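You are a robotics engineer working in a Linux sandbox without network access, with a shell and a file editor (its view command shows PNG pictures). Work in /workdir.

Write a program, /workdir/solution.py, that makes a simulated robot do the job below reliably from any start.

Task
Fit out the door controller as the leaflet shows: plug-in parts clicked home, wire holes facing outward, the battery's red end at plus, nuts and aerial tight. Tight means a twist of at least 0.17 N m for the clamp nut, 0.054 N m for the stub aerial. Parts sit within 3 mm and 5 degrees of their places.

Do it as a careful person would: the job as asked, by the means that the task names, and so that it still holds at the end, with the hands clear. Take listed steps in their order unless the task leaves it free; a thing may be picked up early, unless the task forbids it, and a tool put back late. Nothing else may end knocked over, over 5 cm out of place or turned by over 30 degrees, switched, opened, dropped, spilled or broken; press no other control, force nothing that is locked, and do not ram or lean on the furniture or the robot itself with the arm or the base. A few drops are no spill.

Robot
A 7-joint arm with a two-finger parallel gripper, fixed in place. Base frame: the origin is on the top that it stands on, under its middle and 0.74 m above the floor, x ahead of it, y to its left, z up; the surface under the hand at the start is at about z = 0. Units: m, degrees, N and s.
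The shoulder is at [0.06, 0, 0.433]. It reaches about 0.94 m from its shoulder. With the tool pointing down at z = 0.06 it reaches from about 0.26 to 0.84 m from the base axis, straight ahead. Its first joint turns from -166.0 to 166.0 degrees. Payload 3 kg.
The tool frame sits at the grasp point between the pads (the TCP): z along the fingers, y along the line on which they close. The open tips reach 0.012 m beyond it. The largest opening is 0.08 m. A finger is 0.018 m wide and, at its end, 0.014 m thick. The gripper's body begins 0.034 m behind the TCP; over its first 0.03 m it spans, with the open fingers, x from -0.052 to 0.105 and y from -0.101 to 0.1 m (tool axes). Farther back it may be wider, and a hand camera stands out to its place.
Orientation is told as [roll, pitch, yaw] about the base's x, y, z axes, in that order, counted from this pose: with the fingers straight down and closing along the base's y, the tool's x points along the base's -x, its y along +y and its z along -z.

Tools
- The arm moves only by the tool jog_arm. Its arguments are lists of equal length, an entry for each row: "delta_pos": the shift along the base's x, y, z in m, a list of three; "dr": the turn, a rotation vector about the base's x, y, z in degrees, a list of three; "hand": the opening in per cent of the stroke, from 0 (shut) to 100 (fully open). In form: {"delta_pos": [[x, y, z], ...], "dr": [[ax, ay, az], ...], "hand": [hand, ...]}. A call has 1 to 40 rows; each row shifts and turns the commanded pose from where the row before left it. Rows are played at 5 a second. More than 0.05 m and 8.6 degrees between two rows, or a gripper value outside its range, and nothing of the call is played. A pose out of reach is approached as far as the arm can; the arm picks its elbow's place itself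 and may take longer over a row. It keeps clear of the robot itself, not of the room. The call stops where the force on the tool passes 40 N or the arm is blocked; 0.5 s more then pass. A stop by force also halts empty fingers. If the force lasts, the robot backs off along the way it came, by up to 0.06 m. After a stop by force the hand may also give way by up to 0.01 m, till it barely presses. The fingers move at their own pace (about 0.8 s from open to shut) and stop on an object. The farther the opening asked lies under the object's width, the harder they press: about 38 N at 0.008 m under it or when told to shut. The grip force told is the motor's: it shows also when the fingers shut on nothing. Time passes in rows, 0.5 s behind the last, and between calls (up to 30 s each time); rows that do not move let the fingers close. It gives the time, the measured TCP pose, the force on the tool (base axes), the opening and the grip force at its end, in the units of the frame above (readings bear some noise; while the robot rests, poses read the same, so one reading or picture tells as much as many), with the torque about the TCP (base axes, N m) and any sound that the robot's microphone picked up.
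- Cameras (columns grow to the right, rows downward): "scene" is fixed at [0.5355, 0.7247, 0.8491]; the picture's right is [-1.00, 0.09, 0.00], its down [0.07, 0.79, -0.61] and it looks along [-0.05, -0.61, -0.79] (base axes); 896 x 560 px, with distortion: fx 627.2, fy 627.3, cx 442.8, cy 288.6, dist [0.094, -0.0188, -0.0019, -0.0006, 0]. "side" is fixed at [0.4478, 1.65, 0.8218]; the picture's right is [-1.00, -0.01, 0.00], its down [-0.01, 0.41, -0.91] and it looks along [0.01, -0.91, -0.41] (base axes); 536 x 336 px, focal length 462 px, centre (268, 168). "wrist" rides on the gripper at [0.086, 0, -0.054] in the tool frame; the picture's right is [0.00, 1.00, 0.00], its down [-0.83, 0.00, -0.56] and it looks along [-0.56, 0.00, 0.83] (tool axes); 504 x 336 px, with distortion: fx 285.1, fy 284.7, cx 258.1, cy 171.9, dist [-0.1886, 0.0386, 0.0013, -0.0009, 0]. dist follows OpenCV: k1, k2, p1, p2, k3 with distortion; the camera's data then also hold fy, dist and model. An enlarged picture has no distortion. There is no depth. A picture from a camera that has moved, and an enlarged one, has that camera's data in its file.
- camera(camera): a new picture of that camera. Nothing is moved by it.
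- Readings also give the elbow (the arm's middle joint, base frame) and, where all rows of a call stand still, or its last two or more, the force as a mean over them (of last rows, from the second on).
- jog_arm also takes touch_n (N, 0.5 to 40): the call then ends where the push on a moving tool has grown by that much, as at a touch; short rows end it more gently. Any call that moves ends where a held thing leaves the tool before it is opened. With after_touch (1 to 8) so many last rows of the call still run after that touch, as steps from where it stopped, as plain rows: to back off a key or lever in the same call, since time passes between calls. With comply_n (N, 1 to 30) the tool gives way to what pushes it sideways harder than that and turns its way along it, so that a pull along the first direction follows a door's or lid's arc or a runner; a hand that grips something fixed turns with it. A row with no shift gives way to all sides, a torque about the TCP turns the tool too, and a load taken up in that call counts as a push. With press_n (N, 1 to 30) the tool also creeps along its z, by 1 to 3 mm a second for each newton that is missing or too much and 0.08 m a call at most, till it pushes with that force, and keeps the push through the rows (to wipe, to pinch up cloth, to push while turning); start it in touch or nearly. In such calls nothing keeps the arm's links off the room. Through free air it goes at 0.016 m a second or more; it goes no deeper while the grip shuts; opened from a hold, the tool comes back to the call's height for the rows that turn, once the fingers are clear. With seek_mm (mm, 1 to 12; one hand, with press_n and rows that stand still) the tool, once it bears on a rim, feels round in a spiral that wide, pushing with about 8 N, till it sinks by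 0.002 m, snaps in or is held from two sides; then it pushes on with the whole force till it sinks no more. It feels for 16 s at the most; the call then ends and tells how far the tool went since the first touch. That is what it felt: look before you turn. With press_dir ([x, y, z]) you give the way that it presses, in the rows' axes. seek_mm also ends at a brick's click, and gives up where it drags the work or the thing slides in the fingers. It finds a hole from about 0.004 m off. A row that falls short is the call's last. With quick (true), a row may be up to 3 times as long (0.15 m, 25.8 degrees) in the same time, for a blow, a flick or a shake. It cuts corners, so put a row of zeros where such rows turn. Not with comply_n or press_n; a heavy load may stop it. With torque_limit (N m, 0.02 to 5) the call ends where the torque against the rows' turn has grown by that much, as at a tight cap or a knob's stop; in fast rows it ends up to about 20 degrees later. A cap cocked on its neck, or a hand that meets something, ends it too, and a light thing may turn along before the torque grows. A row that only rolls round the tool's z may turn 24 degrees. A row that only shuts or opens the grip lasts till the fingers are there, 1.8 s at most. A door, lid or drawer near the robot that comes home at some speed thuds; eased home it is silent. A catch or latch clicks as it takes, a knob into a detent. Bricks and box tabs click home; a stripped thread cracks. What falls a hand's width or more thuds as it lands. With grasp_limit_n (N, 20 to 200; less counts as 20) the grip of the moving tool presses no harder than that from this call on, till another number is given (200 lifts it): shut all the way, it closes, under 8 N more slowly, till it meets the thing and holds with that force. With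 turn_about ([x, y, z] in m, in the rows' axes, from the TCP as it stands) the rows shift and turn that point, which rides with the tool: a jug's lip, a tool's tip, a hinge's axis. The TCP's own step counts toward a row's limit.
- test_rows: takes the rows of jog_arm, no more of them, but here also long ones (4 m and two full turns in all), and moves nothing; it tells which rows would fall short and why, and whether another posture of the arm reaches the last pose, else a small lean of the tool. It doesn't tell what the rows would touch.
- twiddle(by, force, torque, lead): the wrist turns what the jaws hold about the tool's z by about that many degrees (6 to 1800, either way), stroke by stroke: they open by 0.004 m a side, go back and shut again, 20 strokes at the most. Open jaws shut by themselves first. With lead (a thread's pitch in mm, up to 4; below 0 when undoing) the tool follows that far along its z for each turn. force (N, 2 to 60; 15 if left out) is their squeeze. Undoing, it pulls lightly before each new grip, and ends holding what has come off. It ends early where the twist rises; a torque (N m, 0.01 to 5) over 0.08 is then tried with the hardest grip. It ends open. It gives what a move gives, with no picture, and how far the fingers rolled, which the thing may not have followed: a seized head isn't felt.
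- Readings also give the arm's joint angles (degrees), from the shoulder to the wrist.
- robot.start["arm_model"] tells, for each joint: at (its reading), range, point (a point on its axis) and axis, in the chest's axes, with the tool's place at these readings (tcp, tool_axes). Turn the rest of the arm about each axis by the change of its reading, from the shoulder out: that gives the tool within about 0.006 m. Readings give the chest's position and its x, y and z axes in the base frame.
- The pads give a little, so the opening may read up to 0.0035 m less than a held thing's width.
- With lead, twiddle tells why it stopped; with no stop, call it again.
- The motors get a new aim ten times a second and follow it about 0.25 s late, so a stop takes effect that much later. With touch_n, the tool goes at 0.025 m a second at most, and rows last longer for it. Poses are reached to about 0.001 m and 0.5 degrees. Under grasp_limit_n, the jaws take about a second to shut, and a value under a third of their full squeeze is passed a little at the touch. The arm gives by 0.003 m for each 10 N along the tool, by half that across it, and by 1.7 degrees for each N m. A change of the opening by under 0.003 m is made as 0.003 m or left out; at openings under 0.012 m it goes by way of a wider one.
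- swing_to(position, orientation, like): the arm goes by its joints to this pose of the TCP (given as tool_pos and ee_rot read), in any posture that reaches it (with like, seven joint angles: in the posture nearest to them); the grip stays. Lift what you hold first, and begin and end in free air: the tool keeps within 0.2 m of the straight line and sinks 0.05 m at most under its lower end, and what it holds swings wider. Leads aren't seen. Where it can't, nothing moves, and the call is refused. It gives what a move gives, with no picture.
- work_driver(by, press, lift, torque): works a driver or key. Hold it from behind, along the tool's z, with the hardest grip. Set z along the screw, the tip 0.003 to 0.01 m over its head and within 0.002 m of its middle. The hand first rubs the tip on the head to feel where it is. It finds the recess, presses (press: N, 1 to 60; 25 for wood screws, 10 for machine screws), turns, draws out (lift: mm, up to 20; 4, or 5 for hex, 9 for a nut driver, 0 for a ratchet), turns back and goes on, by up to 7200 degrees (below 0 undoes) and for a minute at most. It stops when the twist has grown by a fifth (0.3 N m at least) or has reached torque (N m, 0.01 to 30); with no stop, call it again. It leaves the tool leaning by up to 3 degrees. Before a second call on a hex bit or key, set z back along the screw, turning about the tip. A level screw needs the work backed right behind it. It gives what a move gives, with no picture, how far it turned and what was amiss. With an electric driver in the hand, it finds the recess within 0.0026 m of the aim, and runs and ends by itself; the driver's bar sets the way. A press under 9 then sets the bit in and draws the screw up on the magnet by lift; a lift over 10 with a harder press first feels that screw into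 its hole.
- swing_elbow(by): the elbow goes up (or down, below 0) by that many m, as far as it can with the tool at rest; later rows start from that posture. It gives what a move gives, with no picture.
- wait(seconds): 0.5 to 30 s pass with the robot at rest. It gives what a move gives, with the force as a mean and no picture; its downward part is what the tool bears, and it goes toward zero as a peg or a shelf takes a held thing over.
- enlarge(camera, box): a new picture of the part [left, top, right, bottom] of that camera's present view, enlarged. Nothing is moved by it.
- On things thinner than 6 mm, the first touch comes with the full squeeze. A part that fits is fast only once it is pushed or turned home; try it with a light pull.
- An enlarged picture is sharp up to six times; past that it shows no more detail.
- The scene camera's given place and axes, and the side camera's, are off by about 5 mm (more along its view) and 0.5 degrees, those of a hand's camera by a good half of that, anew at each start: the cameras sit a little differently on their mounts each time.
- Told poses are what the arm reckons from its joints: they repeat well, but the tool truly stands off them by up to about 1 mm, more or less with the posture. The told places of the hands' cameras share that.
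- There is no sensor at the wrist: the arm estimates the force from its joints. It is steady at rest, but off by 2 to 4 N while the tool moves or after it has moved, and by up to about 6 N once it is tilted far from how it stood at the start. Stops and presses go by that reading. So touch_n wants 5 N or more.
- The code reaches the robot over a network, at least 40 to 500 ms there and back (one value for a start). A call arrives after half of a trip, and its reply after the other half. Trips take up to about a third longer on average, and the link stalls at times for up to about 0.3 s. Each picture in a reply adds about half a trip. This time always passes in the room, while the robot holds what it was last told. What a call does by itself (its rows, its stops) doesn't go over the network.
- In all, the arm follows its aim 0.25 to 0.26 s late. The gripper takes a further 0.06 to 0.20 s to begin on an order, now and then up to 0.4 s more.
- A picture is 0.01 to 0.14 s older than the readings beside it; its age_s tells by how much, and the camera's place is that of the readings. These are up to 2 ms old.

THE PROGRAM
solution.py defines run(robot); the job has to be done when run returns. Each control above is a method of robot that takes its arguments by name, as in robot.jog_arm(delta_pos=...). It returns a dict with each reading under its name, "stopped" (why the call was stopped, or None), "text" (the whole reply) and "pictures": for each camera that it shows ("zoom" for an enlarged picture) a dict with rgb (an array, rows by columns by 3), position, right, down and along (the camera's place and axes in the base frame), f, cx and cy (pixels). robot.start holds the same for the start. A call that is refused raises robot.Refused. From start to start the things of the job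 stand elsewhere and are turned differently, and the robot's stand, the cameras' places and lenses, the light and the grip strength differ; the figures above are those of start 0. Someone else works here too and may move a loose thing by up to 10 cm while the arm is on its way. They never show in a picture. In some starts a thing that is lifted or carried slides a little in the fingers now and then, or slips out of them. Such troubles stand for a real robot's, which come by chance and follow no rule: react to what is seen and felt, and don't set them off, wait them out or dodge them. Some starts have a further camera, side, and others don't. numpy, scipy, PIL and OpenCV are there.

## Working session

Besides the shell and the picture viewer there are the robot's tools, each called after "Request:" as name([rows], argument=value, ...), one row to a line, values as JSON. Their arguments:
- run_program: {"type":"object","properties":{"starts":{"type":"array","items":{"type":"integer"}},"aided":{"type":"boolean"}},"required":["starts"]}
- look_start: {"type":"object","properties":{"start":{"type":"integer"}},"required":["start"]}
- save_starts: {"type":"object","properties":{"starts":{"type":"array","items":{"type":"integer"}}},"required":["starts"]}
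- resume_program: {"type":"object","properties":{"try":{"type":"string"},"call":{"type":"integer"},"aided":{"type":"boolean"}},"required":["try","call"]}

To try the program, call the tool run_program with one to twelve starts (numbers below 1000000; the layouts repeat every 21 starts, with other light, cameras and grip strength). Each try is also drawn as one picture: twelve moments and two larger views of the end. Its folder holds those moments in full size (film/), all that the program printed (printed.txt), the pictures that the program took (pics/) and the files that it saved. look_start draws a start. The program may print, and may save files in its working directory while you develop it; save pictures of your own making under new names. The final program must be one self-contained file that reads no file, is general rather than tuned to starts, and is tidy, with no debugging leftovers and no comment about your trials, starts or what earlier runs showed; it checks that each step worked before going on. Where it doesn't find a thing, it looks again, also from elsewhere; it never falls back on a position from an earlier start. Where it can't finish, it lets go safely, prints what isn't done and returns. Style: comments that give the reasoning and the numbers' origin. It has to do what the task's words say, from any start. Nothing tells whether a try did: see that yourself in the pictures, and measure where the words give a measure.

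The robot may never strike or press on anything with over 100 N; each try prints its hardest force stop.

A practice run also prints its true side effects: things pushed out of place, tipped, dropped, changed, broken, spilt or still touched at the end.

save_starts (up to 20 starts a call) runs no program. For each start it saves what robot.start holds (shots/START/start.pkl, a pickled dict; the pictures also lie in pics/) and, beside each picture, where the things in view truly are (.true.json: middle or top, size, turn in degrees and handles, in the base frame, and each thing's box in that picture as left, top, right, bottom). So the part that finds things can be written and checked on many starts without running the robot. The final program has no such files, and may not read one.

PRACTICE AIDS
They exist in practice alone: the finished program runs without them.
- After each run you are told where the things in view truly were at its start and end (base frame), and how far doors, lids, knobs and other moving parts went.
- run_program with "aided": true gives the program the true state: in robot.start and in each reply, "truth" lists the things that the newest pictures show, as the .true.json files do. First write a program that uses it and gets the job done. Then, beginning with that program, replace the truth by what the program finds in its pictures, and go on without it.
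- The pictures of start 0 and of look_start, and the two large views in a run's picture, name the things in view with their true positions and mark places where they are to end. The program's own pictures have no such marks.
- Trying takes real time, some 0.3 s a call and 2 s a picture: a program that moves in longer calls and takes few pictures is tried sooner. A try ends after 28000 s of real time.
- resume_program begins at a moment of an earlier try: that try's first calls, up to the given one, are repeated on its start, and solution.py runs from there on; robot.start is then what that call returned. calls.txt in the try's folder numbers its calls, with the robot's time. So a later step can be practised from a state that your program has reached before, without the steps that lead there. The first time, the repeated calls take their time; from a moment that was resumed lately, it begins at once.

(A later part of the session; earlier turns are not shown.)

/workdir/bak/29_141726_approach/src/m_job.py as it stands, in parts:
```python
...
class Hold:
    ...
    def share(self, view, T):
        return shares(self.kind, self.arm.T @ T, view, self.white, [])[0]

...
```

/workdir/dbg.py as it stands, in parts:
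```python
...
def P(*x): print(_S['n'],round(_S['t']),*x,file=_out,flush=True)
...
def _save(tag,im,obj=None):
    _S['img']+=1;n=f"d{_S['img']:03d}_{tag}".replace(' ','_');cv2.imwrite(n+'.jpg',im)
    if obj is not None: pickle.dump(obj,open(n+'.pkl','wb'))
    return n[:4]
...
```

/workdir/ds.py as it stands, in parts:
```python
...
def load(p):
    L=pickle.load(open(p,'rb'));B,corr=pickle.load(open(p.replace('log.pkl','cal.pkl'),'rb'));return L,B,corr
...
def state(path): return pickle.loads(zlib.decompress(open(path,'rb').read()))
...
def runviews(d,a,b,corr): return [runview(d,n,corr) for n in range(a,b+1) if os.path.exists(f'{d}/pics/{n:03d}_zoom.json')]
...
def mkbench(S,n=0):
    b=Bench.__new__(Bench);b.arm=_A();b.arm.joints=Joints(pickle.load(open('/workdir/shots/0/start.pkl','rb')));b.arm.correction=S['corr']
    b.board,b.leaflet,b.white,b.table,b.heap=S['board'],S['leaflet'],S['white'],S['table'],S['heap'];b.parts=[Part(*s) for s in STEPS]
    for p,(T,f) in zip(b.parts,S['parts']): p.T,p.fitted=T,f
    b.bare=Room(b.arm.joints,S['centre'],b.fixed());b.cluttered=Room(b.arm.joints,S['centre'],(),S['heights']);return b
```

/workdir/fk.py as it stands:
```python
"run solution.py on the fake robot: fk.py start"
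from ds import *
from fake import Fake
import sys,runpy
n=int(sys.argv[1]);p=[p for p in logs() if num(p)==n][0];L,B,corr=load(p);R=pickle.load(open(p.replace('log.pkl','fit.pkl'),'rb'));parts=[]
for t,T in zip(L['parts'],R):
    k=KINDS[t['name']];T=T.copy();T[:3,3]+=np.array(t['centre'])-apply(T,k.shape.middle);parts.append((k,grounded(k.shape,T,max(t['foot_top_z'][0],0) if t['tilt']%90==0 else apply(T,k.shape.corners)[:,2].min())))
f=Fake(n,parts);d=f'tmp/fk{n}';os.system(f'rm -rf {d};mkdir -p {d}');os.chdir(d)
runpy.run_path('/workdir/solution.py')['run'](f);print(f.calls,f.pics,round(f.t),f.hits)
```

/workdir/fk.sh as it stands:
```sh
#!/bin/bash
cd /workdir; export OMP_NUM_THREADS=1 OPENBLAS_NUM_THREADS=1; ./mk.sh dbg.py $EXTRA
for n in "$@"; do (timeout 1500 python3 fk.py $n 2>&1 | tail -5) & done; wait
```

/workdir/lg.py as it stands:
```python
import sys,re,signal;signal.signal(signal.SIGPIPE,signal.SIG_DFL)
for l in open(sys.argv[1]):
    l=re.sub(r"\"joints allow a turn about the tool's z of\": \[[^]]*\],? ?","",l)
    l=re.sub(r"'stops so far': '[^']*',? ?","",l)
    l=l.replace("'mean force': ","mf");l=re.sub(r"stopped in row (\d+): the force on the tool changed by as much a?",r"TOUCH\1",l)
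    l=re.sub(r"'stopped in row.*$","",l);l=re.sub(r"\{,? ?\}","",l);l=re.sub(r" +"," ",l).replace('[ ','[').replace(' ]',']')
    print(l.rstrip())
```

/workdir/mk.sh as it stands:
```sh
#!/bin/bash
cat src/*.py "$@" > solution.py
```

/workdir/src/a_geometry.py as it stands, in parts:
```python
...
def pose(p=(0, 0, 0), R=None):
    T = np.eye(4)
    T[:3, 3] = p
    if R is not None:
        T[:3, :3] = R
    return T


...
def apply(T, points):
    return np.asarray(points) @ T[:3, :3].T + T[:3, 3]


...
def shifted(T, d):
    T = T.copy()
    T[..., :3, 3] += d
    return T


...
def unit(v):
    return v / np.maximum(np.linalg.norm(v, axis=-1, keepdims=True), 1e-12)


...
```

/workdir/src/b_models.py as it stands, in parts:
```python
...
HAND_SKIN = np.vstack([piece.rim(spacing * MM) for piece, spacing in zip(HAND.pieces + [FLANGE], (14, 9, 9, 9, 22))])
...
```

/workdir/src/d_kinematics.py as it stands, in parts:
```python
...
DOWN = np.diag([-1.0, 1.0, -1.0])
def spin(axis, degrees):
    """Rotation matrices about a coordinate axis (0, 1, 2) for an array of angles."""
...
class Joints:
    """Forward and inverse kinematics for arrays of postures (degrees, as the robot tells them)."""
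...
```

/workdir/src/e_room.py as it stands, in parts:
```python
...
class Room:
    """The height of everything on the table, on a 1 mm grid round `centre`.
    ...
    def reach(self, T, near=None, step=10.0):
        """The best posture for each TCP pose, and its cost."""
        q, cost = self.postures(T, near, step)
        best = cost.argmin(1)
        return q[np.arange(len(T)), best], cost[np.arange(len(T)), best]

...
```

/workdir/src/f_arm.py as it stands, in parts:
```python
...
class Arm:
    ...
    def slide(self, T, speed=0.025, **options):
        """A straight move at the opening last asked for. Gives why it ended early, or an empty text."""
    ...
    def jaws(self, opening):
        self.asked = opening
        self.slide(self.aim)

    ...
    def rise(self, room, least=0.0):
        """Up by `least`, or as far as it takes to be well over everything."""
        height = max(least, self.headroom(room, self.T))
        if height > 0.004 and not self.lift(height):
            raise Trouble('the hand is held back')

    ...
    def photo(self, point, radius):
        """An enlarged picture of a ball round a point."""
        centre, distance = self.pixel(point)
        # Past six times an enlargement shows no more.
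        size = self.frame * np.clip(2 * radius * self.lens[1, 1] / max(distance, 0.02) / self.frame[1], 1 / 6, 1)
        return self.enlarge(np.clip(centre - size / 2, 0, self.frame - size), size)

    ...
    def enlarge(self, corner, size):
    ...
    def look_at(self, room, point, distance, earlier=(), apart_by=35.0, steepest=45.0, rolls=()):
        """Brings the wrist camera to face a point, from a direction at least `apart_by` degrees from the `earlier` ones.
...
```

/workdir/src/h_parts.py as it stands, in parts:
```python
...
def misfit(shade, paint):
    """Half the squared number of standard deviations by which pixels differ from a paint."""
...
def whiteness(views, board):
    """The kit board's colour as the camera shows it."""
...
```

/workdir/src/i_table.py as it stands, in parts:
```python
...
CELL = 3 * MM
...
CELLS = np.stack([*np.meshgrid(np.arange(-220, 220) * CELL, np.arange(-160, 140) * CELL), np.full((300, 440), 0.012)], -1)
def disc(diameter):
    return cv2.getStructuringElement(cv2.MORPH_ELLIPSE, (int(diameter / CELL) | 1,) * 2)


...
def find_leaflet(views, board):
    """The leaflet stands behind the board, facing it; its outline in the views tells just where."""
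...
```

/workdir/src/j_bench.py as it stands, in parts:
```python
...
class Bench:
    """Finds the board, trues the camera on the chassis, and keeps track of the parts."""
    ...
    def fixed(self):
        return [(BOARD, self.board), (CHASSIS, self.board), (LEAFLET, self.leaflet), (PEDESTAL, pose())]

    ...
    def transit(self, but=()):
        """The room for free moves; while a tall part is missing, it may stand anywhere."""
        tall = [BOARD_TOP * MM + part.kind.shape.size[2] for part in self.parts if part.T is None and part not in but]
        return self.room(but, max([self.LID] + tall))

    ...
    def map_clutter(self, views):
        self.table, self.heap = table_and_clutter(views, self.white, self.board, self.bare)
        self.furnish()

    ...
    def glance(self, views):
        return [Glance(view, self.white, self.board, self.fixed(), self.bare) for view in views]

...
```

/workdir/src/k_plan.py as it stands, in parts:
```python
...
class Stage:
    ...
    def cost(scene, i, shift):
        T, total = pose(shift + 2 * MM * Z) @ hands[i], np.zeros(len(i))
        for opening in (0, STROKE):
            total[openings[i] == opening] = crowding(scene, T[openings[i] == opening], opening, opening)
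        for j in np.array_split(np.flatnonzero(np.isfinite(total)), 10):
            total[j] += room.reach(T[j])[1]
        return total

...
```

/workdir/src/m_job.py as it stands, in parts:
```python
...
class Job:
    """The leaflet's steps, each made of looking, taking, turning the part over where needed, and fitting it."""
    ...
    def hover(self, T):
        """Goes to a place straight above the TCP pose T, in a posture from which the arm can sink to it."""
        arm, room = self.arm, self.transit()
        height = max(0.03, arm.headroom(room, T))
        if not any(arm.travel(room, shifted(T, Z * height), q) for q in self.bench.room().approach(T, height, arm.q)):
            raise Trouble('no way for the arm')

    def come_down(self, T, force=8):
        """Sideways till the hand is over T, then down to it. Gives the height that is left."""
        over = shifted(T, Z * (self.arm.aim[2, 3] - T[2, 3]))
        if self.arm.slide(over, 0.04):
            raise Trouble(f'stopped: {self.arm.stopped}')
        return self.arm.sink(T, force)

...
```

```bash
cd /workdir && cat t48.py; for n in 10 31 52; do python3 - <<EOF
import json,glob
for f in sorted(glob.glob('shots/$n/pics/*.true.json')):
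    t=json.load(open(f)); t=t['things'] if isinstance(t,dict) else t
    for x in t:
        if 'red' in x['name'] or 'shirt' in x['name']: print($n,f.split('/')[-1],x)
EOF
done; python3 t48.py 016_start31 "[0.491,0.275,0.005]" 0.08
```

```text
from ds import *
import sys
d,P=sys.argv[1],np.array(eval(sys.argv[2]));R=float(sys.argv[3])
S=state(d+'/stock.pkz');c=[]
for f in sorted(glob.glob(d+'/pics/*_zoom.json')):
    j=json.load(open(f));T=campose(j)@S['corr'];p=apply(inv(T),P)
    if p[2]<.02: continue
    uv=p[:2]/p[2]*j['f']+[j['cx'],j['cy']]
    if 15<uv[0]<490 and 15<uv[1]<317: c.append((j['f']/p[2],f,uv,unit(T[:3,3]-P)))
c.sort(key=lambda x:-x[0]);ims=[];used=[]
for s,f,uv,ray in c:
    if any(ray@u>.985 for u in used): continue
    used.append(ray);im=cv2.imread(f.replace('.json','.png'));k=160/(R*s);M=np.array([[k,0,160-k*uv[0]],[0,k,160-k*uv[1]]])
    im=cv2.warpAffine(im,M,(320,320),flags=cv2.INTER_CUBIC);cv2.putText(im,f"{f.split('/')[-1][:4]} {ray.round(1)} {s/1e3:.1f}",(3,14),0,.45,(255,255,255),1);cv2.circle(im,(160,160),2,(255,0,255),-1);ims.append(im)
    if len(ims)==8: break
ims+=[ims[0]*0]*(8-len(ims));cv2.imwrite('v/m1.png',np.vstack([np.hstack(ims[:4]),np.hstack(ims[4:])]))
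31 000_scene.true.json {'name': 'red plug-in fuse', 'centre': [0.491, 0.275, 0.005], 'size': [0.019, 0.006, 0.021], 'yaw': -45.0, 'tilt': 89, 'foot_top_z': [0.002, 0.009], 'box': [224, 346, 239, 351]}
31 000_scene.true.json {'name': 'orange t-shirt', 'centre': [0.567, 0.383, 0.044], 'corners': [[0.63, 0.458, 0.062], [0.477, 0.454, 0.003], [0.502, 0.235, 0.007], [0.652, 0.282, 0.002]], 'top_z': 0.144, 'own_corners': [[0.473, 0.375, 0.004], [0.577, 0.402, 0.002], [0.486, 0.253, 0.01], [0.498, 0.442, 0.001]], 'lies_open': 0.12, 'neck': [0.677, 0.351, 0.004], 'box': [26, 282, 245, 442]}
31 000_side.true.json {'name': 'red plug-in fuse', 'centre': [0.491, 0.275, 0.005], 'size': [0.019, 0.006, 0.021], 'yaw': -45.0, 'tilt': 89, 'foot_top_z': [0.002, 0.009]}
31 000_side.true.json {'name': 'orange t-shirt', 'centre': [0.567, 0.383, 0.044], 'corners': [[0.63, 0.458, 0.062], [0.477, 0.454, 0.003], [0.502, 0.235, 0.007], [0.652, 0.282, 0.002]], 'top_z': 0.144, 'own_corners': [[0.473, 0.375, 0.004], [0.577, 0.402, 0.002], [0.486, 0.253, 0.01], [0.498, 0.442, 0.001]], 'lies_open': 0.12, 'neck': [0.677, 0.351, 0.004], 'box': [349, 107, 402, 163]}
31 000_wrist.true.json {'name': 'red plug-in fuse', 'centre': [0.491, 0.275, 0.005], 'size': [0.019, 0.006, 0.021], 'yaw': -45.0, 'tilt': 89, 'foot_top_z': [0.002, 0.009]}
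31 000_wrist.true.json {'name': 'orange t-shirt', 'centre': [0.567, 0.383, 0.044], 'corners': [[0.63, 0.458, 0.062], [0.477, 0.454, 0.003], [0.502, 0.235, 0.007], [0.652, 0.282, 0.002]], 'top_z': 0.144, 'own_corners': [[0.473, 0.375, 0.004], [0.577, 0.402, 0.002], [0.486, 0.253, 0.01], [0.498, 0.442, 0.001]], 'lies_open': 0.12, 'neck': [0.677, 0.351, 0.004], 'box': [172, 168, 315, 293]}
52 000_scene.true.json {'name': 'red plug-in fuse', 'centre': [0.491, 0.275, 0.005], 'size': [0.019, 0.006, 0.021], 'yaw': -45.0, 'tilt': 89, 'foot_top_z': [0.002, 0.009], 'box': [266, 362, 279, 366]}
52 000_side.true.json {'name': 'red plug-in fuse', 'centre': [0.491, 0.275, 0.005], 'size': [0.019, 0.006, 0.021], 'yaw': -45.0, 'tilt': 89, 'foot_top_z': [0.002, 0.009]}
52 000_wrist.true.json {'name': 'red plug-in fuse', 'centre': [0.491, 0.275, 0.005], 'size': [0.019, 0.006, 0.021], 'yaw': -45.0, 'tilt': 89, 'foot_top_z': [0.002, 0.009]}Traceback (most recent call last):
  File "/workdir/t48.py", line 4, in <module>
    S=state(d+'/stock.pkz');c=[]
  File "/workdir/ds.py", line 12, in state
    def state(path): return pickle.loads(zlib.decompress(open(path,'rb').read()))
                                                         ~~~~^^^^^^^^^^^
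FileNotFoundError: [Errno 2] No such file or directory: '016_start31/stock.pkz'
```

Request:
look_start(start=52)

```text
time_s: 0.0
tool_pos: [0.4285, -0.1484, 0.3539]
ee_rot: [0.1, 0.1, 0.0]
ft_force: [0.1, 0.0, 0.4]
ft_torque: [0.0, 0.0, 0.01]
opening: 0.08
finger_force: 0.1
joint angles: [-3.8, -21.0, -18.5, 152.1, -8.7, 48.3, -15.3]
elbow: [0.0181, -0.024, 0.7559]
chest position: [0.0002, -0.0001, 0.433]
chest axes: [[1.0, 0.0, 0.0], [0.0, 1.0, 0.0], [0.0, 0.0, 1.0]]
pictures: runs/019_start52/pics/000_scene.png, runs/019_start52/pics/000_wrist.png, runs/019_start52/pics/000_side.png
```

```bash
cd /workdir && python3 t48.py runs/016_start31 "[0.491,0.275,0.005]" 0.08; grep -n "def drag\|def check_board\|def draw" src/*.py
```

```text
src/j_bench.py:116:    def check_board(self):
src/k_plan.py:253:def drag(part, room, room_with, on_table, shunned):
src/m_job.py:220:    def draw(self, part, move):
```

View /workdir/v/m1.png

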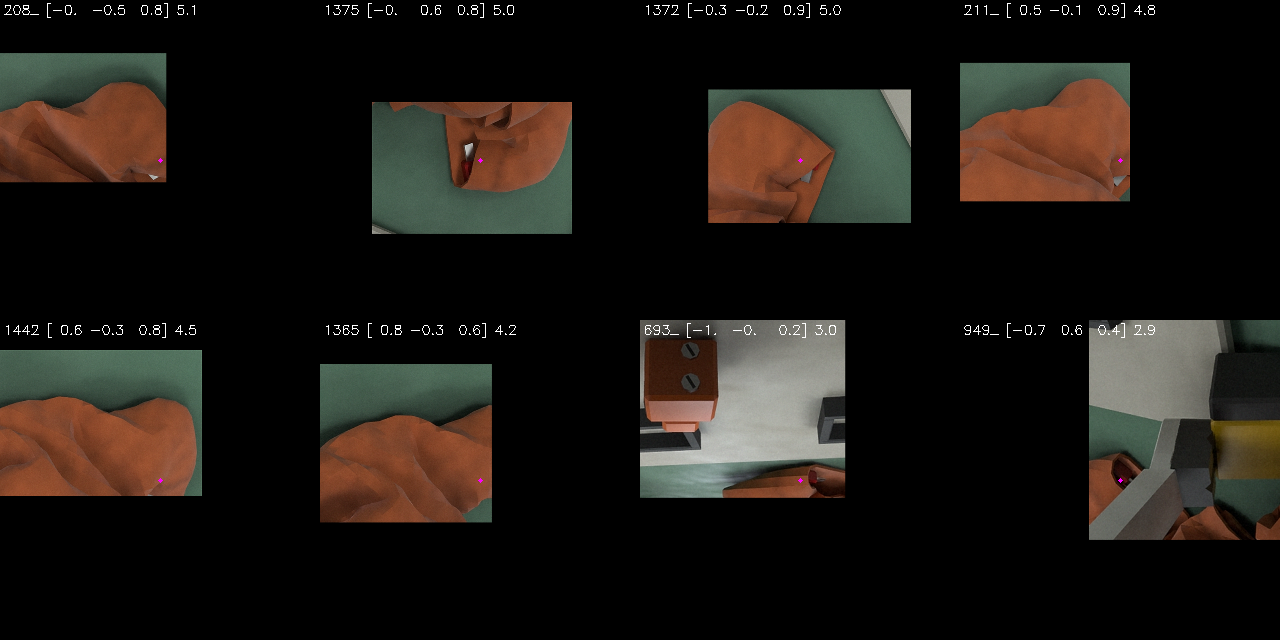

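View /workdir/runs/019_start52/pics/000_scene.png

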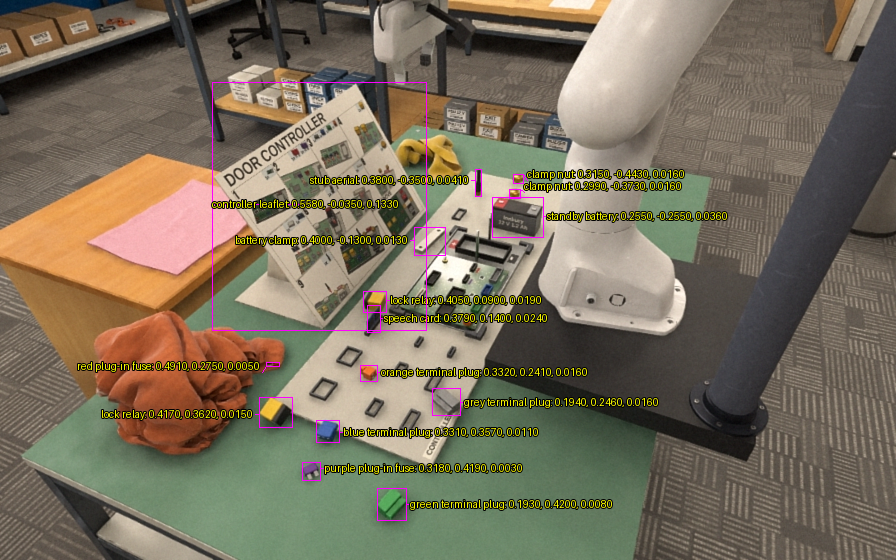

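```bash
cd /workdir && sed -n 1,46p src/h_parts.py && python3 lg.py runs/016_start31/out.txt | grep -a "survey\|stock\|calib\|bench\|find_again" | head -20
```

```text
# ---------------------------------------------------------------- telling how a part lies

TURNS = 8  # directions that an edge in a picture is sorted into


def shades(rgb):
    """Brightness, redness and greenness as logarithms, so that shade changes the first alone."""
    r, g, b = np.moveaxis(np.log(np.asarray(rgb, np.float32) + 0.04), -1, 0)
    return np.stack([(r + g + b) / 3, (r - b) / 2, (2 * g - r - b) / 3], -1)


def misfit(shade, paint):
    """Half the squared number of standard deviations by which pixels differ from a paint."""
    mean = shades(COLOURS[paint])
    d = shade - mean
    spread = 0.03 + 0.22 * np.hypot(mean[1], mean[2]) + 0.02 * np.maximum(-shade[..., 0], 0)
    light = np.maximum(d[..., 0] - 0.2, 0) + np.maximum(-0.65 - d[..., 0], 0)
    return 0.5 * ((d[..., 1] ** 2 + d[..., 2] ** 2) / spread ** 2 + (light / 0.15) ** 2) + np.log(spread / 0.03)


def backdrop(view, white, things, margin):
    """A picture's shades, and how badly each pixel fits the mat and the known things that lie within `margin` pixels of it."""
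    shade = shades(cv2.GaussianBlur(view.rgb.astype(np.float32), (0, 0), 1.0) / white)
    masks = {}
    for shape, T in things:
        centres = apply(T, shape.centres)
        reach = shape.radii * view.f / np.maximum((centres - view.eye) @ view.T[:3, 2] - shape.radii, 1e-3)
        for k in np.flatnonzero((np.abs(view.project(centres) - view.size / 2) < view.size / 2 + 2 * reach[:, None]).all(1)):
            piece = shape.pieces[k]
            mask = masks.setdefault(piece.paint, np.zeros(shade.shape[:2], np.uint8))
            cv2.fillConvexPoly(mask, outline(view, apply(T, piece.corners)), 1, shift=4)
    # Whatever fits nothing that is known, such as cloth or print, counts as three standard deviations off.
    ground = np.minimum(misfit(shade, 'mat'), 5)
    for paint, mask in masks.items():
        near = cv2.dilate(mask, np.ones((2 * int(margin) + 1,) * 2, np.uint8)) > 0
        ground[near] = np.minimum(ground[near], misfit(shade[near], paint))
    return shade, ground


def likeness(shade, ground, paint):
    """From -1 to 1, how much better a paint explains each pixel than what is known to be there."""
    return np.clip((ground - misfit(shade, paint)) / 3, -1, 1).astype(np.float32)


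59 60 survey 9 4
87 90 calibrate 7 [284.7 -49.22 -0.09] -90.06 [-1.35 -1.33 -6.13 -0.03 -0.02 0.12] 11.5
87 90 bench 32
209 351 stock missing ['red fuse'] 73 MB 299
250 395 survey 7 3
329 500 survey 8 3
357 551 find_again red fuse False
699 1091 find_again orange plug True
1033 1616 find_again battery True
1084 1703 find_again battery clamp True
1116 1856 find_again clamp nut True
1151 2083 find_again clamp nut True
1170 2168 find_again clamp nut True
1189 2278 find_again clamp nut True
1223 2413 find_again stub aerial True
1271 2455 survey 9 4
1346 2558 survey 7 3
1376 2610 find_again red fuse False
```

```bash
cd /workdir && cat > t62.py <<'EOF'
from t54 import *
d=sys.argv[1];S=state(d+'/stock.pkz');b=mkbench(S)
if b.heap.dtype==bool or b.heap.max()==1: b.heap=CELL*cv2.distanceTransform((b.heap>0).astype(np.uint8),cv2.DIST_L2,5)
ims=[]
for a,e in eval(sys.argv[2]):
    views=runviews(d,a,e,S['corr']);gl=b.glance(views)
    total,weight=np.zeros(CELLS.shape[:2]),np.full(CELLS.shape[:2],0.02);rgb=np.zeros((*CELLS.shape[:2],3))
    for g in gl:
        pale=(np.hypot(g.shade[:,1],g.shade[:,2])<0.12)&(g.shade[:,0]>-0.7)&(misfit(g.shade,'mat')>3)
        total[g.cells]+=g.share*pale;weight[g.cells]+=g.share;rgb[g.cells]+=g.share[:,None]*g.view.rgb[g.pixels]
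    odd=cv2.GaussianBlur(total/weight,(0,0),1)*(b.heap>0.005)
    k=np.unravel_index(odd.argmax(),odd.shape);print(len(views),odd.max(),apply(b.board,CELLS[k]))
    im=(rgb/weight[...,None])[:,:,::-1].astype(np.uint8).copy();cv2.drawContours(im,cv2.findContours((b.heap>0).astype(np.uint8),cv2.RETR_LIST,1)[0],-1,(255,255,0))
    ims.append(np.hstack([im,cv2.applyColorMap((odd*800).clip(0,255).astype(np.uint8),cv2.COLORMAP_JET)]))
cv2.imwrite('v/m1.png',np.vstack(ims))
EOF
python3 t62.py runs/016_start31 "[(14,59),(210,250),(285,329)]"
```

```text
30 0.3167949541480077 [ 0.584 -0.542  0.012]
15 0.21717484587765382 [0.495 0.284 0.012]
19 0.15132993388231325 [0.687 0.358 0.012]
```

View /workdir/v/m1.png

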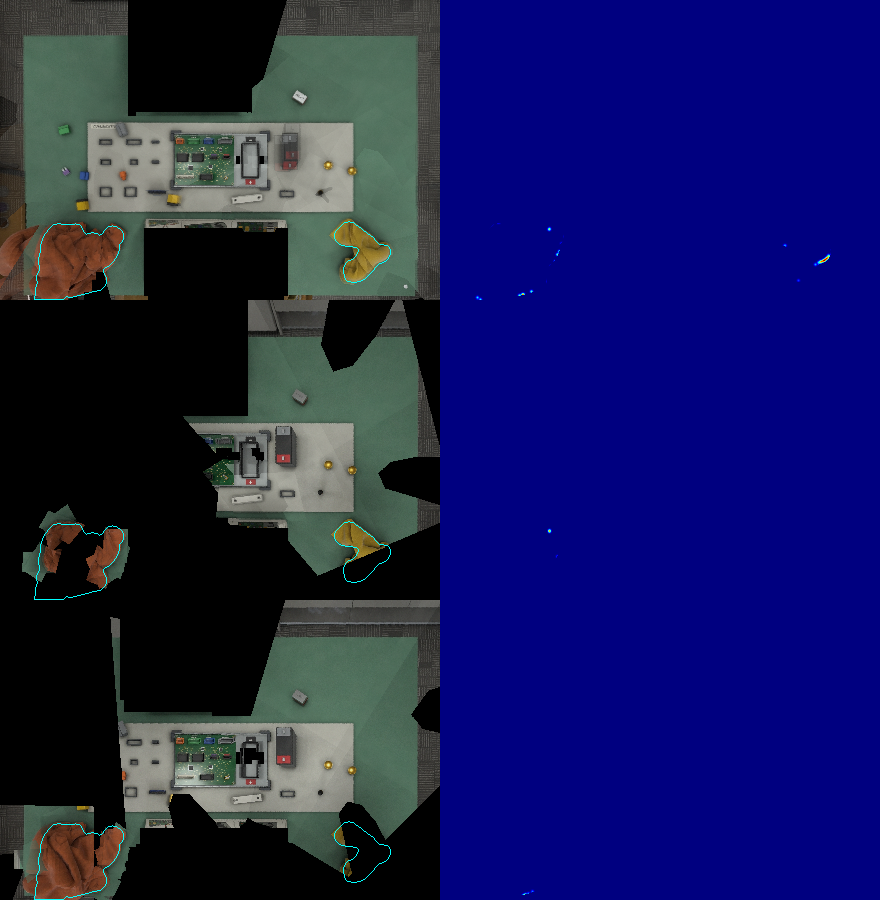

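```bash
cd /workdir && python3 -c "
import pickle
for n in (10,31,52): print(n,pickle.load(open(f'shots/{n}/start.pkl','rb'))['tool_pos'])
" && cat > x_cloth.py <<'EOF'

def _snap(j,tag,site):
    arm=j.arm
    v=arm.photo(site,0.06);_save(tag,v.rgb[:,:,::-1])
    s=arm.robot.start['pictures']['scene'];c=(site+Z*.03-s['position'])@np.array([s['right'],s['down'],s['along']]).T;u=c[:2]/c[2]*s['f']+[s['cx'],s['cy']]
    r=arm.robot.enlarge(camera='scene',box=[int(max(u[0]-128,0)),int(u[1]-80),int(u[0]+128),int(u[1]+80)]);_save(tag+'_scene',r['pictures']['zoom']['rgb'][:,:,::-1])
def _w(j):
    b,arm=j.bench,j.arm;_S['kind']='red fuse'
    x=arm.robot.start['tool_pos'][0];variant=int(np.argmin(np.abs(np.array(XS)-x)))
    fuse_at=np.array([.491,.275,.005]);site=np.array([(0.522,0.262,0),(0.525,0.285,0),(0.512,0.250,0)][variant])
    room=b.transit()
    for e in (Z,unit(Z-X*.7+Y*.7)):
        arm.look_at(room,fuse_at,0.2,[r for r in (Z,) if e is not Z],30,steepest=0 if e is Z else 45);_snap(j,'before',fuse_at)
    hands=np.array([pose(site+Z*0.016,spin(2,yaw)@spin(1,lean)@DOWN) for yaw in range(0,360,10) for lean in (0,10,20,-10)])
    gap=b.cluttered.gap(hands,HAND_SKIN,5);cost=-gap.clip(max=.015)*60+b.cluttered.reach(hands,arm.q)[1]+np.tile([0,.1,.3,.1],36)
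    T=hands[cost.argmin()];P('hand',variant,T,gap[cost.argmin()],cost.min())
    arm.jaws(0.04);j.hover(T);_snap(j,'hover',site)
    P('left',j.come_down(T,6));_snap(j,'down',site)
    arm.jaws(0);P('opening',arm.opening);_snap(j,'shut',site)
    for k in range(3):
        arm.slide(shifted(arm.aim,Z*.03),touch_n=15);P('F',arm.burden,arm.opening);_snap(j,f'up{k}',fuse_at)
    arm.slide(shifted(T,Z*.015),touch_n=8);arm.jaws(.04);arm.rise(room,.05)
    arm.look_at(room,fuse_at,0.25,steepest=20);_snap(j,'after',fuse_at)
Job.work=_w
EOF
python3 - <<'EOF'
import pickle
xs=[pickle.load(open(f'/workdir/shots/{n}/start.pkl','rb'))['tool_pos'][0] for n in (10,31,52)]
open('/workdir/x_cloth.py','a').write(f'XS={xs}\n')
EOF
EXTRA=x_cloth.py timeout 500 ./fk.sh 10; tail -5 tmp/fk10/out.txt
```

```text
10 [0.4188, -0.2834, 0.2718]
31 [0.3029, 0.3841, 0.3367]
52 [0.4285, -0.1484, 0.3539]
Traceback (most recent call last):
  File "/workdir/fk.py", line 5, in <module>
    n=int(sys.argv[1]);p=[p for p in logs() if num(p)==n][0];L,B,corr=load(p);R=pickle.load(open(p.replace('log.pkl','fit.pkl'),'rb'));parts=[]
                         ~~~~~~~~~~~~~~~~~~~~~~~~~~~~~~~~^^^
IndexError: list index out of rangetail: cannot open 'tmp/fk10/out.txt' for reading: No such file or directory
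```

```bash
cd /workdir && EXTRA=x_cloth.py timeout 550 ./fk.sh 12; tail -12 tmp/fk12/out.txt | cut -c1-200; tail -3 solution.py
```

```text
Stopped: AssertionError([306, 253, 562, 413])
Not done: red fuse, purple fuse, grey plug, blue plug, green plug, orange plug, relay, relay, radio module, speech card, battery, battery clamp, clamp nut, clamp nut, stub aerial
105 72 88 []
8 10 match_board 0.85
10 12 match_board 0.96
61 44 survey 9 8
102 83 calibrate 10 [448.96 116.03  -0.  ] -135.01 [-0.    0.03  0.02  0.01 -0.    0.01] 12.6
102 83 bench 44
106 88     jog {'touch_n': 15} [ 0.  0. 20.] z 181.9 F [0, 0, 0] o 80.0  
106 88 RECOVERED from [306, 253, 562, 413]
    arm.look_at(room,fuse_at,0.25,steepest=20);_snap(j,'after',fuse_at)
Job.work=_w
XS=[0.4188, 0.3029, 0.4285]
```

Request:
run_program(starts=[10,31,52], aided=true)

```text
start 10: the program ran to its end; ended at 147 s after 98 calls; force stops 0; side effects: none; picture: runs/020_start10/film.png
truly, at the start (base frame, m): standby battery middle [0.255, -0.255, 0.036], turned -90.0 degrees; battery clamp middle [0.4, -0.13, 0.013], turned 83.0 degrees; orange terminal plug middle [0.332, 0.241, 0.016], turned 171.0 degrees; green terminal plug middle [0.193, 0.42, 0.008], turned 75.0 degrees; blue terminal plug middle [0.331, 0.357, 0.011], turned -174.0 degrees; grey terminal plug middle [0.194, 0.246, 0.016], turned -23.0 degrees; lock relay middle [0.417, 0.362, 0.015], turned 83.0 degrees; lock relay middle [0.405, 0.09, 0.019], turned -80.0 degrees; purple plug-in fuse middle [0.318, 0.419, 0.003], turned 55.0 degrees; speech card middle [0.379, 0.14, 0.024], turned -90.0 degrees; radio module middle [0.095, -0.288, 0.01], turned -57.0 degrees; clamp nut middle [0.299, -0.373, 0.016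], turned 113.0 degrees; clamp nut middle [0.315, -0.443, 0.016], turned 85.0 degrees; stub aerial middle [0.38, -0.35, 0.041], turned -90.0 degrees; controller leaflet middle [0.558, -0.035, 0.133], turned -90.0 degrees; yellow duster middle [0.567, -0.472, 0.021], its own corners [[0.652, -0.428, 0.001], [0.613, -0.516, 0.001], [0.617, -0.501, 0.003], [0.511, -0.382, 0.001]], 22% lying open
truly, at the end (base frame, m): standby battery middle [0.255, -0.255, 0.036], turned -90.0 degrees; battery clamp middle [0.4, -0.13, 0.013], turned 83.0 degrees; orange terminal plug middle [0.332, 0.241, 0.016], turned 171.0 degrees; green terminal plug middle [0.193, 0.42, 0.008], turned 75.0 degrees; blue terminal plug middle [0.331, 0.357, 0.011], turned -174.0 degrees; grey terminal plug middle [0.194, 0.246, 0.016], turned -23.0 degrees; lock relay middle [0.417, 0.362, 0.015], turned 83.0 degrees; lock relay middle [0.405, 0.09, 0.019], turned -80.0 degrees; purple plug-in fuse middle [0.318, 0.419, 0.003], turned 55.0 degrees; red plug-in fuse middle [0.491, 0.275, 0.005], turned -45.0 degrees; speech card middle [0.379, 0.14, 0.024], turned -90.0 degrees; radio module middle [0.095, -0.288, 0.01], turned -57.0 degrees; clamp nut middle [0.299, -0.373, 0.016], turned 113.0 degrees; clamp nut middle [0.315, -0.443, 0.016], turned 85.0 degrees; stub aerial middle [0.38, -0.35, 0.041], turned -90.0 degrees; orange t-shirt middle [0.567, 0.383, 0.044], its own corners (two of the hem, then the upper outer ends) [[0.473, 0.375, 0.004], [0.577, 0.402, 0.002], [0.486, 0.253, 0.01], [0.498, 0.442, 0.001]], the middle of its top edge [0.677, 0.351, 0.004], 12% lying open
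Stopped: Refused('562 is not a number from 0 to 560')
Not done: red fuse, purple fuse, grey plug, blue plug, green plug, orange plug, relay, relay, radio module, speech card, battery, battery clamp, clamp nut, clamp nut, stub aerial

start 31: the program ran to its end; ended at 182 s after 135 calls; force stops 0; side effects: none; picture: runs/020_start31/film.png
truly, at the start (base frame, m): standby battery middle [0.255, -0.255, 0.036], turned -90.0 degrees; battery clamp middle [0.4, -0.13, 0.013], turned 83.0 degrees; orange terminal plug middle [0.332, 0.241, 0.016], turned 171.0 degrees; green terminal plug middle [0.193, 0.42, 0.008], turned 75.0 degrees; blue terminal plug middle [0.331, 0.357, 0.011], turned -174.0 degrees; grey terminal plug middle [0.194, 0.246, 0.016], turned -23.0 degrees; lock relay middle [0.417, 0.362, 0.015], turned 83.0 degrees; lock relay middle [0.405, 0.09, 0.019], turned -80.0 degrees; purple plug-in fuse middle [0.318, 0.419, 0.003], turned 55.0 degrees; red plug-in fuse middle [0.491, 0.275, 0.005], turned -45.0 degrees; speech card middle [0.379, 0.14, 0.024], turned -90.0 degrees; radio module middle [0.095, -0.288, 0.01], turned -57.0 degrees; clamp nut middle [0.299, -0.373, 0.016], turned 113.0 degrees; clamp nut middle [0.315, -0.443, 0.016], turned 85.0 degrees; stub aerial middle [0.38, -0.35, 0.041], turned -90.0 degrees; orange t-shirt middle [0.567, 0.383, 0.044], its own corners (two of the hem, then the upper outer ends) [[0.473, 0.375, 0.004], [0.577, 0.402, 0.002], [0.486, 0.253, 0.01], [0.498, 0.442, 0.001]], the middle of its top edge [0.677, 0.351, 0.004], 12% lying open
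truly, at the end (base frame, m): standby battery middle [0.255, -0.255, 0.036], turned -90.0 degrees; battery clamp middle [0.4, -0.13, 0.013], turned 83.0 degrees; orange terminal plug middle [0.332, 0.241, 0.016], turned 171.0 degrees; green terminal plug middle [0.193, 0.42, 0.008], turned 75.0 degrees; blue terminal plug middle [0.331, 0.357, 0.011], turned -174.0 degrees; grey terminal plug middle [0.194, 0.246, 0.016], turned -23.0 degrees; lock relay middle [0.417, 0.362, 0.015], turned 83.0 degrees; lock relay middle [0.405, 0.09, 0.019], turned -80.0 degrees; purple plug-in fuse middle [0.318, 0.419, 0.003], turned 55.0 degrees; red plug-in fuse middle [0.498, 0.281, 0.007], turned -69.0 degrees; speech card middle [0.379, 0.14, 0.024], turned -90.0 degrees; radio module middle [0.095, -0.288, 0.01], turned -57.0 degrees; clamp nut middle [0.299, -0.373, 0.016], turned 113.0 degrees; clamp nut middle [0.315, -0.443, 0.016], turned 85.0 degrees; stub aerial middle [0.38, -0.35, 0.041], turned -90.0 degrees; orange t-shirt middle [0.566, 0.382, 0.042], its own corners (two of the hem, then the upper outer ends) [[0.473, 0.375, 0.004], [0.578, 0.402, 0.002], [0.484, 0.258, 0.005], [0.498, 0.442, 0.001]], the middle of its top edge [0.677, 0.351, 0.004], 12% lying open
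Not done: red fuse, purple fuse, grey plug, blue plug, green plug, orange plug, relay, relay, radio module, speech card, battery, battery clamp, clamp nut, clamp nut, stub aerial

start 52: the program ran to its end; ended at 176 s after 131 calls; force stops 0; side effects: none; picture: runs/020_start52/film.png
truly, at the start (base frame, m): standby battery middle [0.255, -0.255, 0.036], turned -90.0 degrees; battery clamp middle [0.4, -0.13, 0.013], turned 83.0 degrees; orange terminal plug middle [0.332, 0.241, 0.016], turned 171.0 degrees; green terminal plug middle [0.193, 0.42, 0.008], turned 75.0 degrees; blue terminal plug middle [0.331, 0.357, 0.011], turned -174.0 degrees; grey terminal plug middle [0.194, 0.246, 0.016], turned -23.0 degrees; lock relay middle [0.417, 0.362, 0.015], turned 83.0 degrees; lock relay middle [0.405, 0.09, 0.019], turned -80.0 degrees; purple plug-in fuse middle [0.318, 0.419, 0.003], turned 55.0 degrees; red plug-in fuse middle [0.491, 0.275, 0.005], turned -45.0 degrees; speech card middle [0.379, 0.14, 0.024], turned -90.0 degrees; radio module middle [0.095, -0.288, 0.01], turned -57.0 degrees; clamp nut middle [0.299, -0.373, 0.016], turned 113.0 degrees; clamp nut middle [0.315, -0.443, 0.016], turned 85.0 degrees; stub aerial middle [0.38, -0.35, 0.041], turned -90.0 degrees; controller leaflet middle [0.558, -0.035, 0.133], turned -90.0 degrees
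truly, at the end (base frame, m): standby battery middle [0.255, -0.255, 0.036], turned -90.0 degrees; battery clamp middle [0.4, -0.13, 0.013], turned 83.0 degrees; orange terminal plug middle [0.332, 0.241, 0.016], turned 171.0 degrees; green terminal plug middle [0.193, 0.42, 0.008], turned 75.0 degrees; blue terminal plug middle [0.331, 0.357, 0.011], turned -174.0 degrees; grey terminal plug middle [0.194, 0.246, 0.016], turned -23.0 degrees; lock relay middle [0.417, 0.362, 0.015], turned 83.0 degrees; lock relay middle [0.405, 0.09, 0.019], turned -80.0 degrees; purple plug-in fuse middle [0.318, 0.419, 0.003], turned 55.0 degrees; red plug-in fuse middle [0.482, 0.281, 0.003], turned -14.0 degrees; speech card middle [0.379, 0.14, 0.024], turned -90.0 degrees; radio module middle [0.095, -0.288, 0.01], turned -57.0 degrees; clamp nut middle [0.299, -0.373, 0.016], turned 113.0 degrees; clamp nut middle [0.315, -0.443, 0.016], turned 85.0 degrees; stub aerial middle [0.38, -0.35, 0.041], turned -90.0 degrees; orange t-shirt middle [0.565, 0.38, 0.043], its own corners (two of the hem, then the upper outer ends) [[0.473, 0.375, 0.004], [0.578, 0.402, 0.002], [0.487, 0.247, 0.007], [0.498, 0.442, 0.001]], the middle of its top edge [0.677, 0.35, 0.004], 12% lying open
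Not done: red fuse, purple fuse, grey plug, blue plug, green plug, orange plug, relay, relay, radio module, speech card, battery, battery clamp, clamp nut, clamp nut, stub aerial
```

```bash
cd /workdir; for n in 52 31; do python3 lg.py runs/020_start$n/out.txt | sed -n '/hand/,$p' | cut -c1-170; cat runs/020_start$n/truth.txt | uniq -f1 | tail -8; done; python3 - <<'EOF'
import glob,cv2,numpy as np
for n,o in ((52,'m1'),(31,'m2')):
    fs=sorted(glob.glob(f'/workdir/runs/020_start{n}/d*.jpg'));fs=[f for f in fs if any(k in f for k in('before','hover','down','shut','up','after'))]
    ims=[]
    for f in fs:
        im=cv2.resize(cv2.imread(f),(336,216),interpolation=cv2.INTER_AREA);cv2.putText(im,f.split('/')[-1][5:-4],(3,14),0,.5,(255,255,255),1);ims.append(im)
    ims=ims[:1]+ims[2:3]+ims[4:]
    ims+=[ims[0]*0]*(16-len(ims));cv2.imwrite(f'/workdir/v/{o}.png',np.vstack([np.hstack(ims[i:i+4]) for i in range(0,16,4)]))
EOF
```

```text
105 140 hand 2 [[-0.17 0.98 0. 0.51]
 [0.98 0.17 0. 0.25]
 [0. 0. -1. 0.02]
 [0. 0. 0. 1.]] 0.014600000000000002 -0.30846924816063415
111 152 jog {'touch_n': 6} [0. 0. -93.] z 17.0 F [0.4, -0.6, 3.6] o 40.0
111 152 left 0.0010000000000000009
114 155 opening 0.0047
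117 158 jog {'touch_n': 15} [0. 0. 30.] z 45.5 F [1.2, -0.2, 0.2] o 4.7
117 158 F -0.2 0.0047
120 161 jog {'touch_n': 15} [0. 0. 30.] z 76.0 F [0.0, -0.8, 2.0] o 4.7
120 161 F -2.0 0.0047
123 164 jog {'touch_n': 15} [0. 0. 30.] z 105.9 F [1.2, -0.3, 1.0] o 4.7
123 164 F -1.0 0.0047
126 168 jog {'touch_n': 8} [0. 0. -75.] z 31.0 F [0.7, 0.1, 1.2] o 4.7
128 173 jog {'touch_n': 15} [0. 0. 78.2] z 108.8 F [1.2, 0.3, -0.3] o 39.7
101 red plug-in fuse [0.491, 0.275, 0.005] -45.0 89 [0.002, 0.009]
112 red plug-in fuse [0.491, 0.275, 0.006] -42.0 92 [0.001, 0.01]
115 red plug-in fuse [0.488, 0.276, 0.006] -17.0 88 [0.002, 0.01]
118 red plug-in fuse [0.482, 0.281, 0.003] -14.0 90 [0.0, 0.006]
108 140 hand 1 [[0.32 0.94 0.12 0.53]
 [0.88 -0.34 0.32 0.28]
 [0.34 0. -0.94 0.02]
 [0. 0. 0. 1.]] 0.011575286081335429 -0.05318368085963837
114 155 jog {'touch_n': 6} [0. 0. -190.6] z 21.2 F [0.9, -0.6, 3.0] o 40.0 TOUCH39
115 156 jog {'touch_n': 6} [0. 0. -5.2] z 20.8 F [-0.1, 0.0, 3.4] o 40.0 TOUCH2
115 156 left 0.004799999999999999
118 159 opening 0.0067
121 161 jog {'touch_n': 15} [0. 0. 30.] z 48.6 F [1.4, -0.6, 0.2] o 6.5
121 161 F -0.2 0.0065
124 164 jog {'touch_n': 15} [0. 0. 30.] z 79.0 F [1.1, -0.8, 0.1] o 6.5
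124 164 F -0.1 0.0065
127 167 jog {'touch_n': 15} [0. 0. 30.] z 109.0 F [0.3, -0.3, 0.8] o 6.5
127 167 F -0.8 0.0065
130 171 jog {'touch_n': 8} [0. 0. -79.8] z 30.0 F [0.2, -0.6, 1.4] o 6.5
132 180 jog {'touch_n': 15} [0. 0. 176.6] z 205.3 F [0.6, -0.6, 1.2] o 39.7
104 red plug-in fuse [0.491, 0.275, 0.005] -45.0 89 [0.002, 0.009]
116 red plug-in fuse [0.492, 0.275, 0.005] -45.0 84 [0.001, 0.009]
119 red plug-in fuse [0.499, 0.282, 0.005] -71.0 85 [0.001, 0.009]
122 red plug-in fuse [0.504, 0.281, 0.018] -83.0 127 [0.005, 0.03]
123 red plug-in fuse [0.504, 0.281, 0.018] -84.0 127 [0.006, 0.03]
125 red plug-in fuse [0.504, 0.281, 0.047] -86.0 128 [0.034, 0.059]
128 red plug-in fuse [0.505, 0.281, 0.077] -86.0 129 [0.064, 0.089]
134 red plug-in fuse [0.498, 0.281, 0.007] -69.0 100 [0.002, 0.012]
```

View /workdir/v/m1.png

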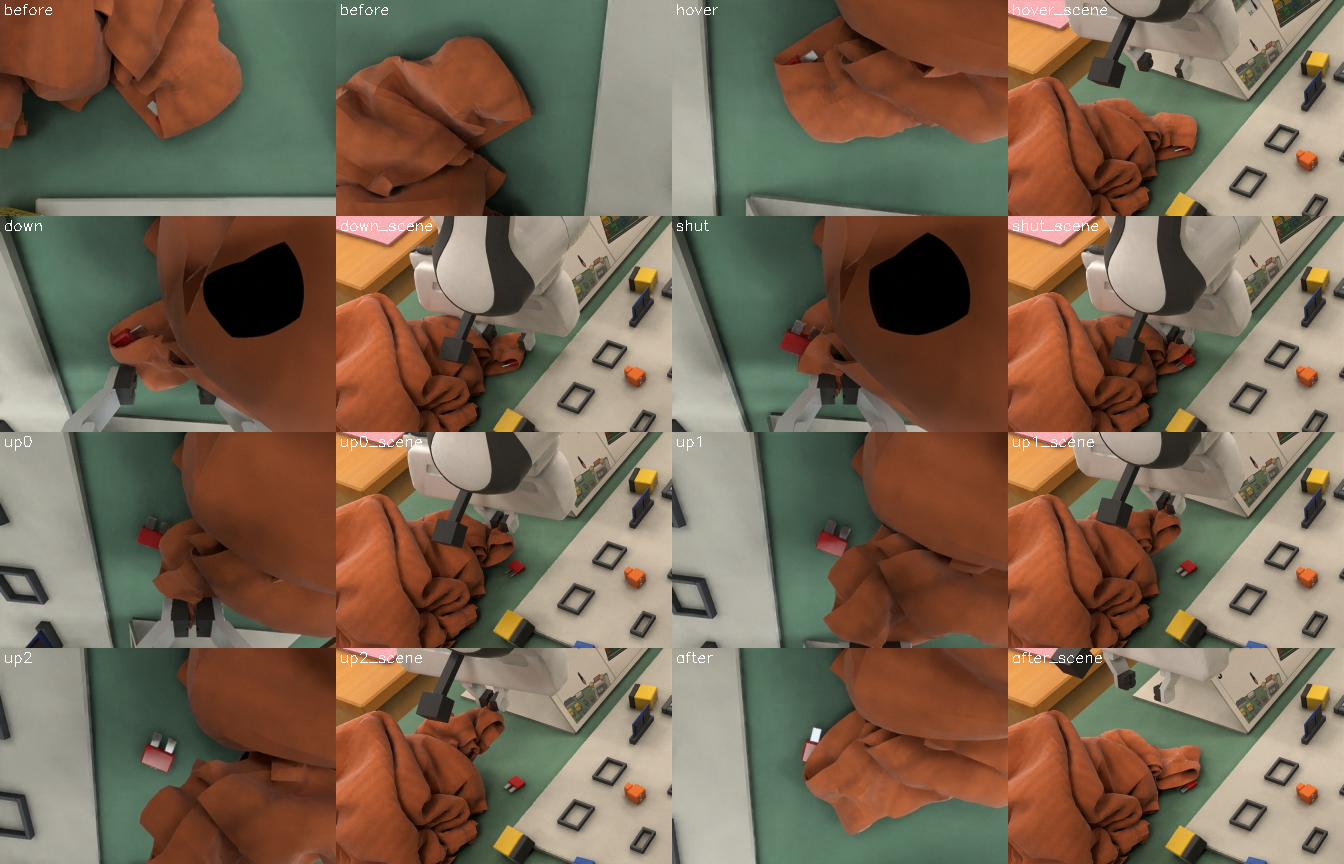

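```bash
cd /workdir && cat > t63.py <<'EOF'
from t54 import *
ims=[]
for d in sys.argv[1:]:
    C=pickle.load(open(d+'/cal.pkl','rb'));board,corr=C['r']
    nums=sorted(int(f.split('/')[-1].split('_')[0]) for f in glob.glob(d+'/pics/*_zoom.json'))
    last=int([l for l in open(d+'/out.txt') if ' survey ' in l][0].split()[0])
    allv=runviews(d,0,last,corr);wide,views=allv[:5],allv[5:]
    b=Bench.__new__(Bench);b.arm=type('A',(),{})();b.arm.joints=Joints(pickle.load(open('/workdir/shots/0/start.pkl','rb')));b.board=board;b.parts=[]
    b.leaflet,b.white=find_leaflet(allv,board),whiteness(views,board);b.bare=Room(b.arm.joints,board[:3,3],b.fixed());b.map_clutter(allv);b.glances=b.glance(views)
    pickle.dump((b.board,b.leaflet,b.white,b.table,b.heap,[(g.cells,g.share,g.shade,g.ground) for g in b.glances]),open(f'tmp/gl{d.split("start")[1]}.pkl','wb'))
EOF
python3 t63.py runs/020_start10 runs/020_start31 runs/020_start52 runs/016_start30 runs/018_start36 runs/018_start22 runs/018_start23 2>&1 | tail -3
cat > t64.py <<'EOF'
from t54 import *
for n in (10,31,52,30,36,22,23):
    board,leaf,white,table,heap,G=pickle.load(open(f'tmp/gl{n}.pkl','rb'))
    total,weight=np.zeros(CELLS.shape[:2]),np.full(CELLS.shape[:2],0.02);mat=total.copy()
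    for cells,share,shade,ground in G:
        pale=(np.hypot(shade[:,1],shade[:,2])<0.12)&(shade[:,0]>-0.7)&(misfit(shade,'mat')>3)
        total[cells]+=share*pale;weight[cells]+=share;mat[cells]+=share*(misfit(shade,'mat')<3)
    for name,odd in (('a',cv2.GaussianBlur(total/weight,(0,0),1)*(heap>0.005)),('b',cv2.GaussianBlur(total/weight,(0,0),1)*(heap>0.008)*(heap<0.04)*ndimage.binary_erosion(table,disc(.04))*(1-cv2.dilate(mat/weight,disc(0.012))))):
        out=[]
        for _ in range(3):
            k=np.unravel_index(odd.argmax(),odd.shape);out.append((round(odd.max(),3),apply(board,CELLS[k])[:2].round(3).tolist(),round(float(heap[k]),3)));odd=odd*(np.linalg.norm(CELLS-CELLS[k],axis=-1)>.03)
        print(n,name,*[f'{a:.3f} {b} {c}|' for a,b,c in out])
EOF
python3 t64.py
```

```text
10 a 0.289 [0.58, -0.548] 0.008| 0.158 [0.492, 0.283] 0.011| 0.102 [0.613, -0.512] 0.006|
10 b 0.158 [0.492, 0.283] 0.011| 0.086 [0.577, -0.545] 0.013| 0.024 [0.604, -0.515] 0.008|
31 a 0.245 [0.669, 0.494] 0.01| 0.214 [0.492, 0.284] 0.011| 0.192 [0.579, -0.547] 0.006|
31 b 0.214 [0.492, 0.284] 0.011| 0.033 [0.669, 0.488] 0.015| 0.025 [0.579, -0.538] 0.013|
52 a 0.260 [0.492, 0.283] 0.011| 0.212 [0.587, -0.536] 0.006| 0.141 [0.675, 0.325] 0.006|
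52 b 0.260 [0.492, 0.283] 0.011| 0.096 [0.584, -0.536] 0.008| 0.052 [0.623, -0.494] 0.008|
30 a 0.183 [0.674, 0.318] 0.006| 0.122 [0.551, -0.558] 0.006| 0.062 [0.581, -0.546] 0.007|
30 b 0.033 [0.671, 0.327] 0.012| 0.017 [0.551, -0.555] 0.008| 0.006 [0.578, -0.54] 0.013|
36 a 0.474 [0.999, -0.703] 0.006| 0.283 [0.973, -0.586] 0.006| 0.245 [0.979, -0.628] 0.006|
36 b 0.035 [-0.101, -0.567] 0.01| 0.021 [-0.071, -0.588] 0.011| 0.012 [0.952, -0.547] 0.008|
22 a 0.364 [1.009, -0.191] 0.008| 0.219 [1.003, -0.142] 0.008| 0.157 [0.896, -0.134] 0.006|
22 b 0.100 [1.005, -0.187] 0.013| 0.026 [1.003, -0.125] 0.011| 0.013 [0.892, -0.138] 0.012|
23 a 0.429 [0.954, -0.701] 0.012| 0.281 [0.939, -0.656] 0.013| 0.189 [-0.141, -0.586] 0.006|
23 b 0.051 [-0.06, -0.64] 0.016| 0.025 [-0.135, -0.583] 0.011| 0.019 [0.69, -0.495] 0.008|
```

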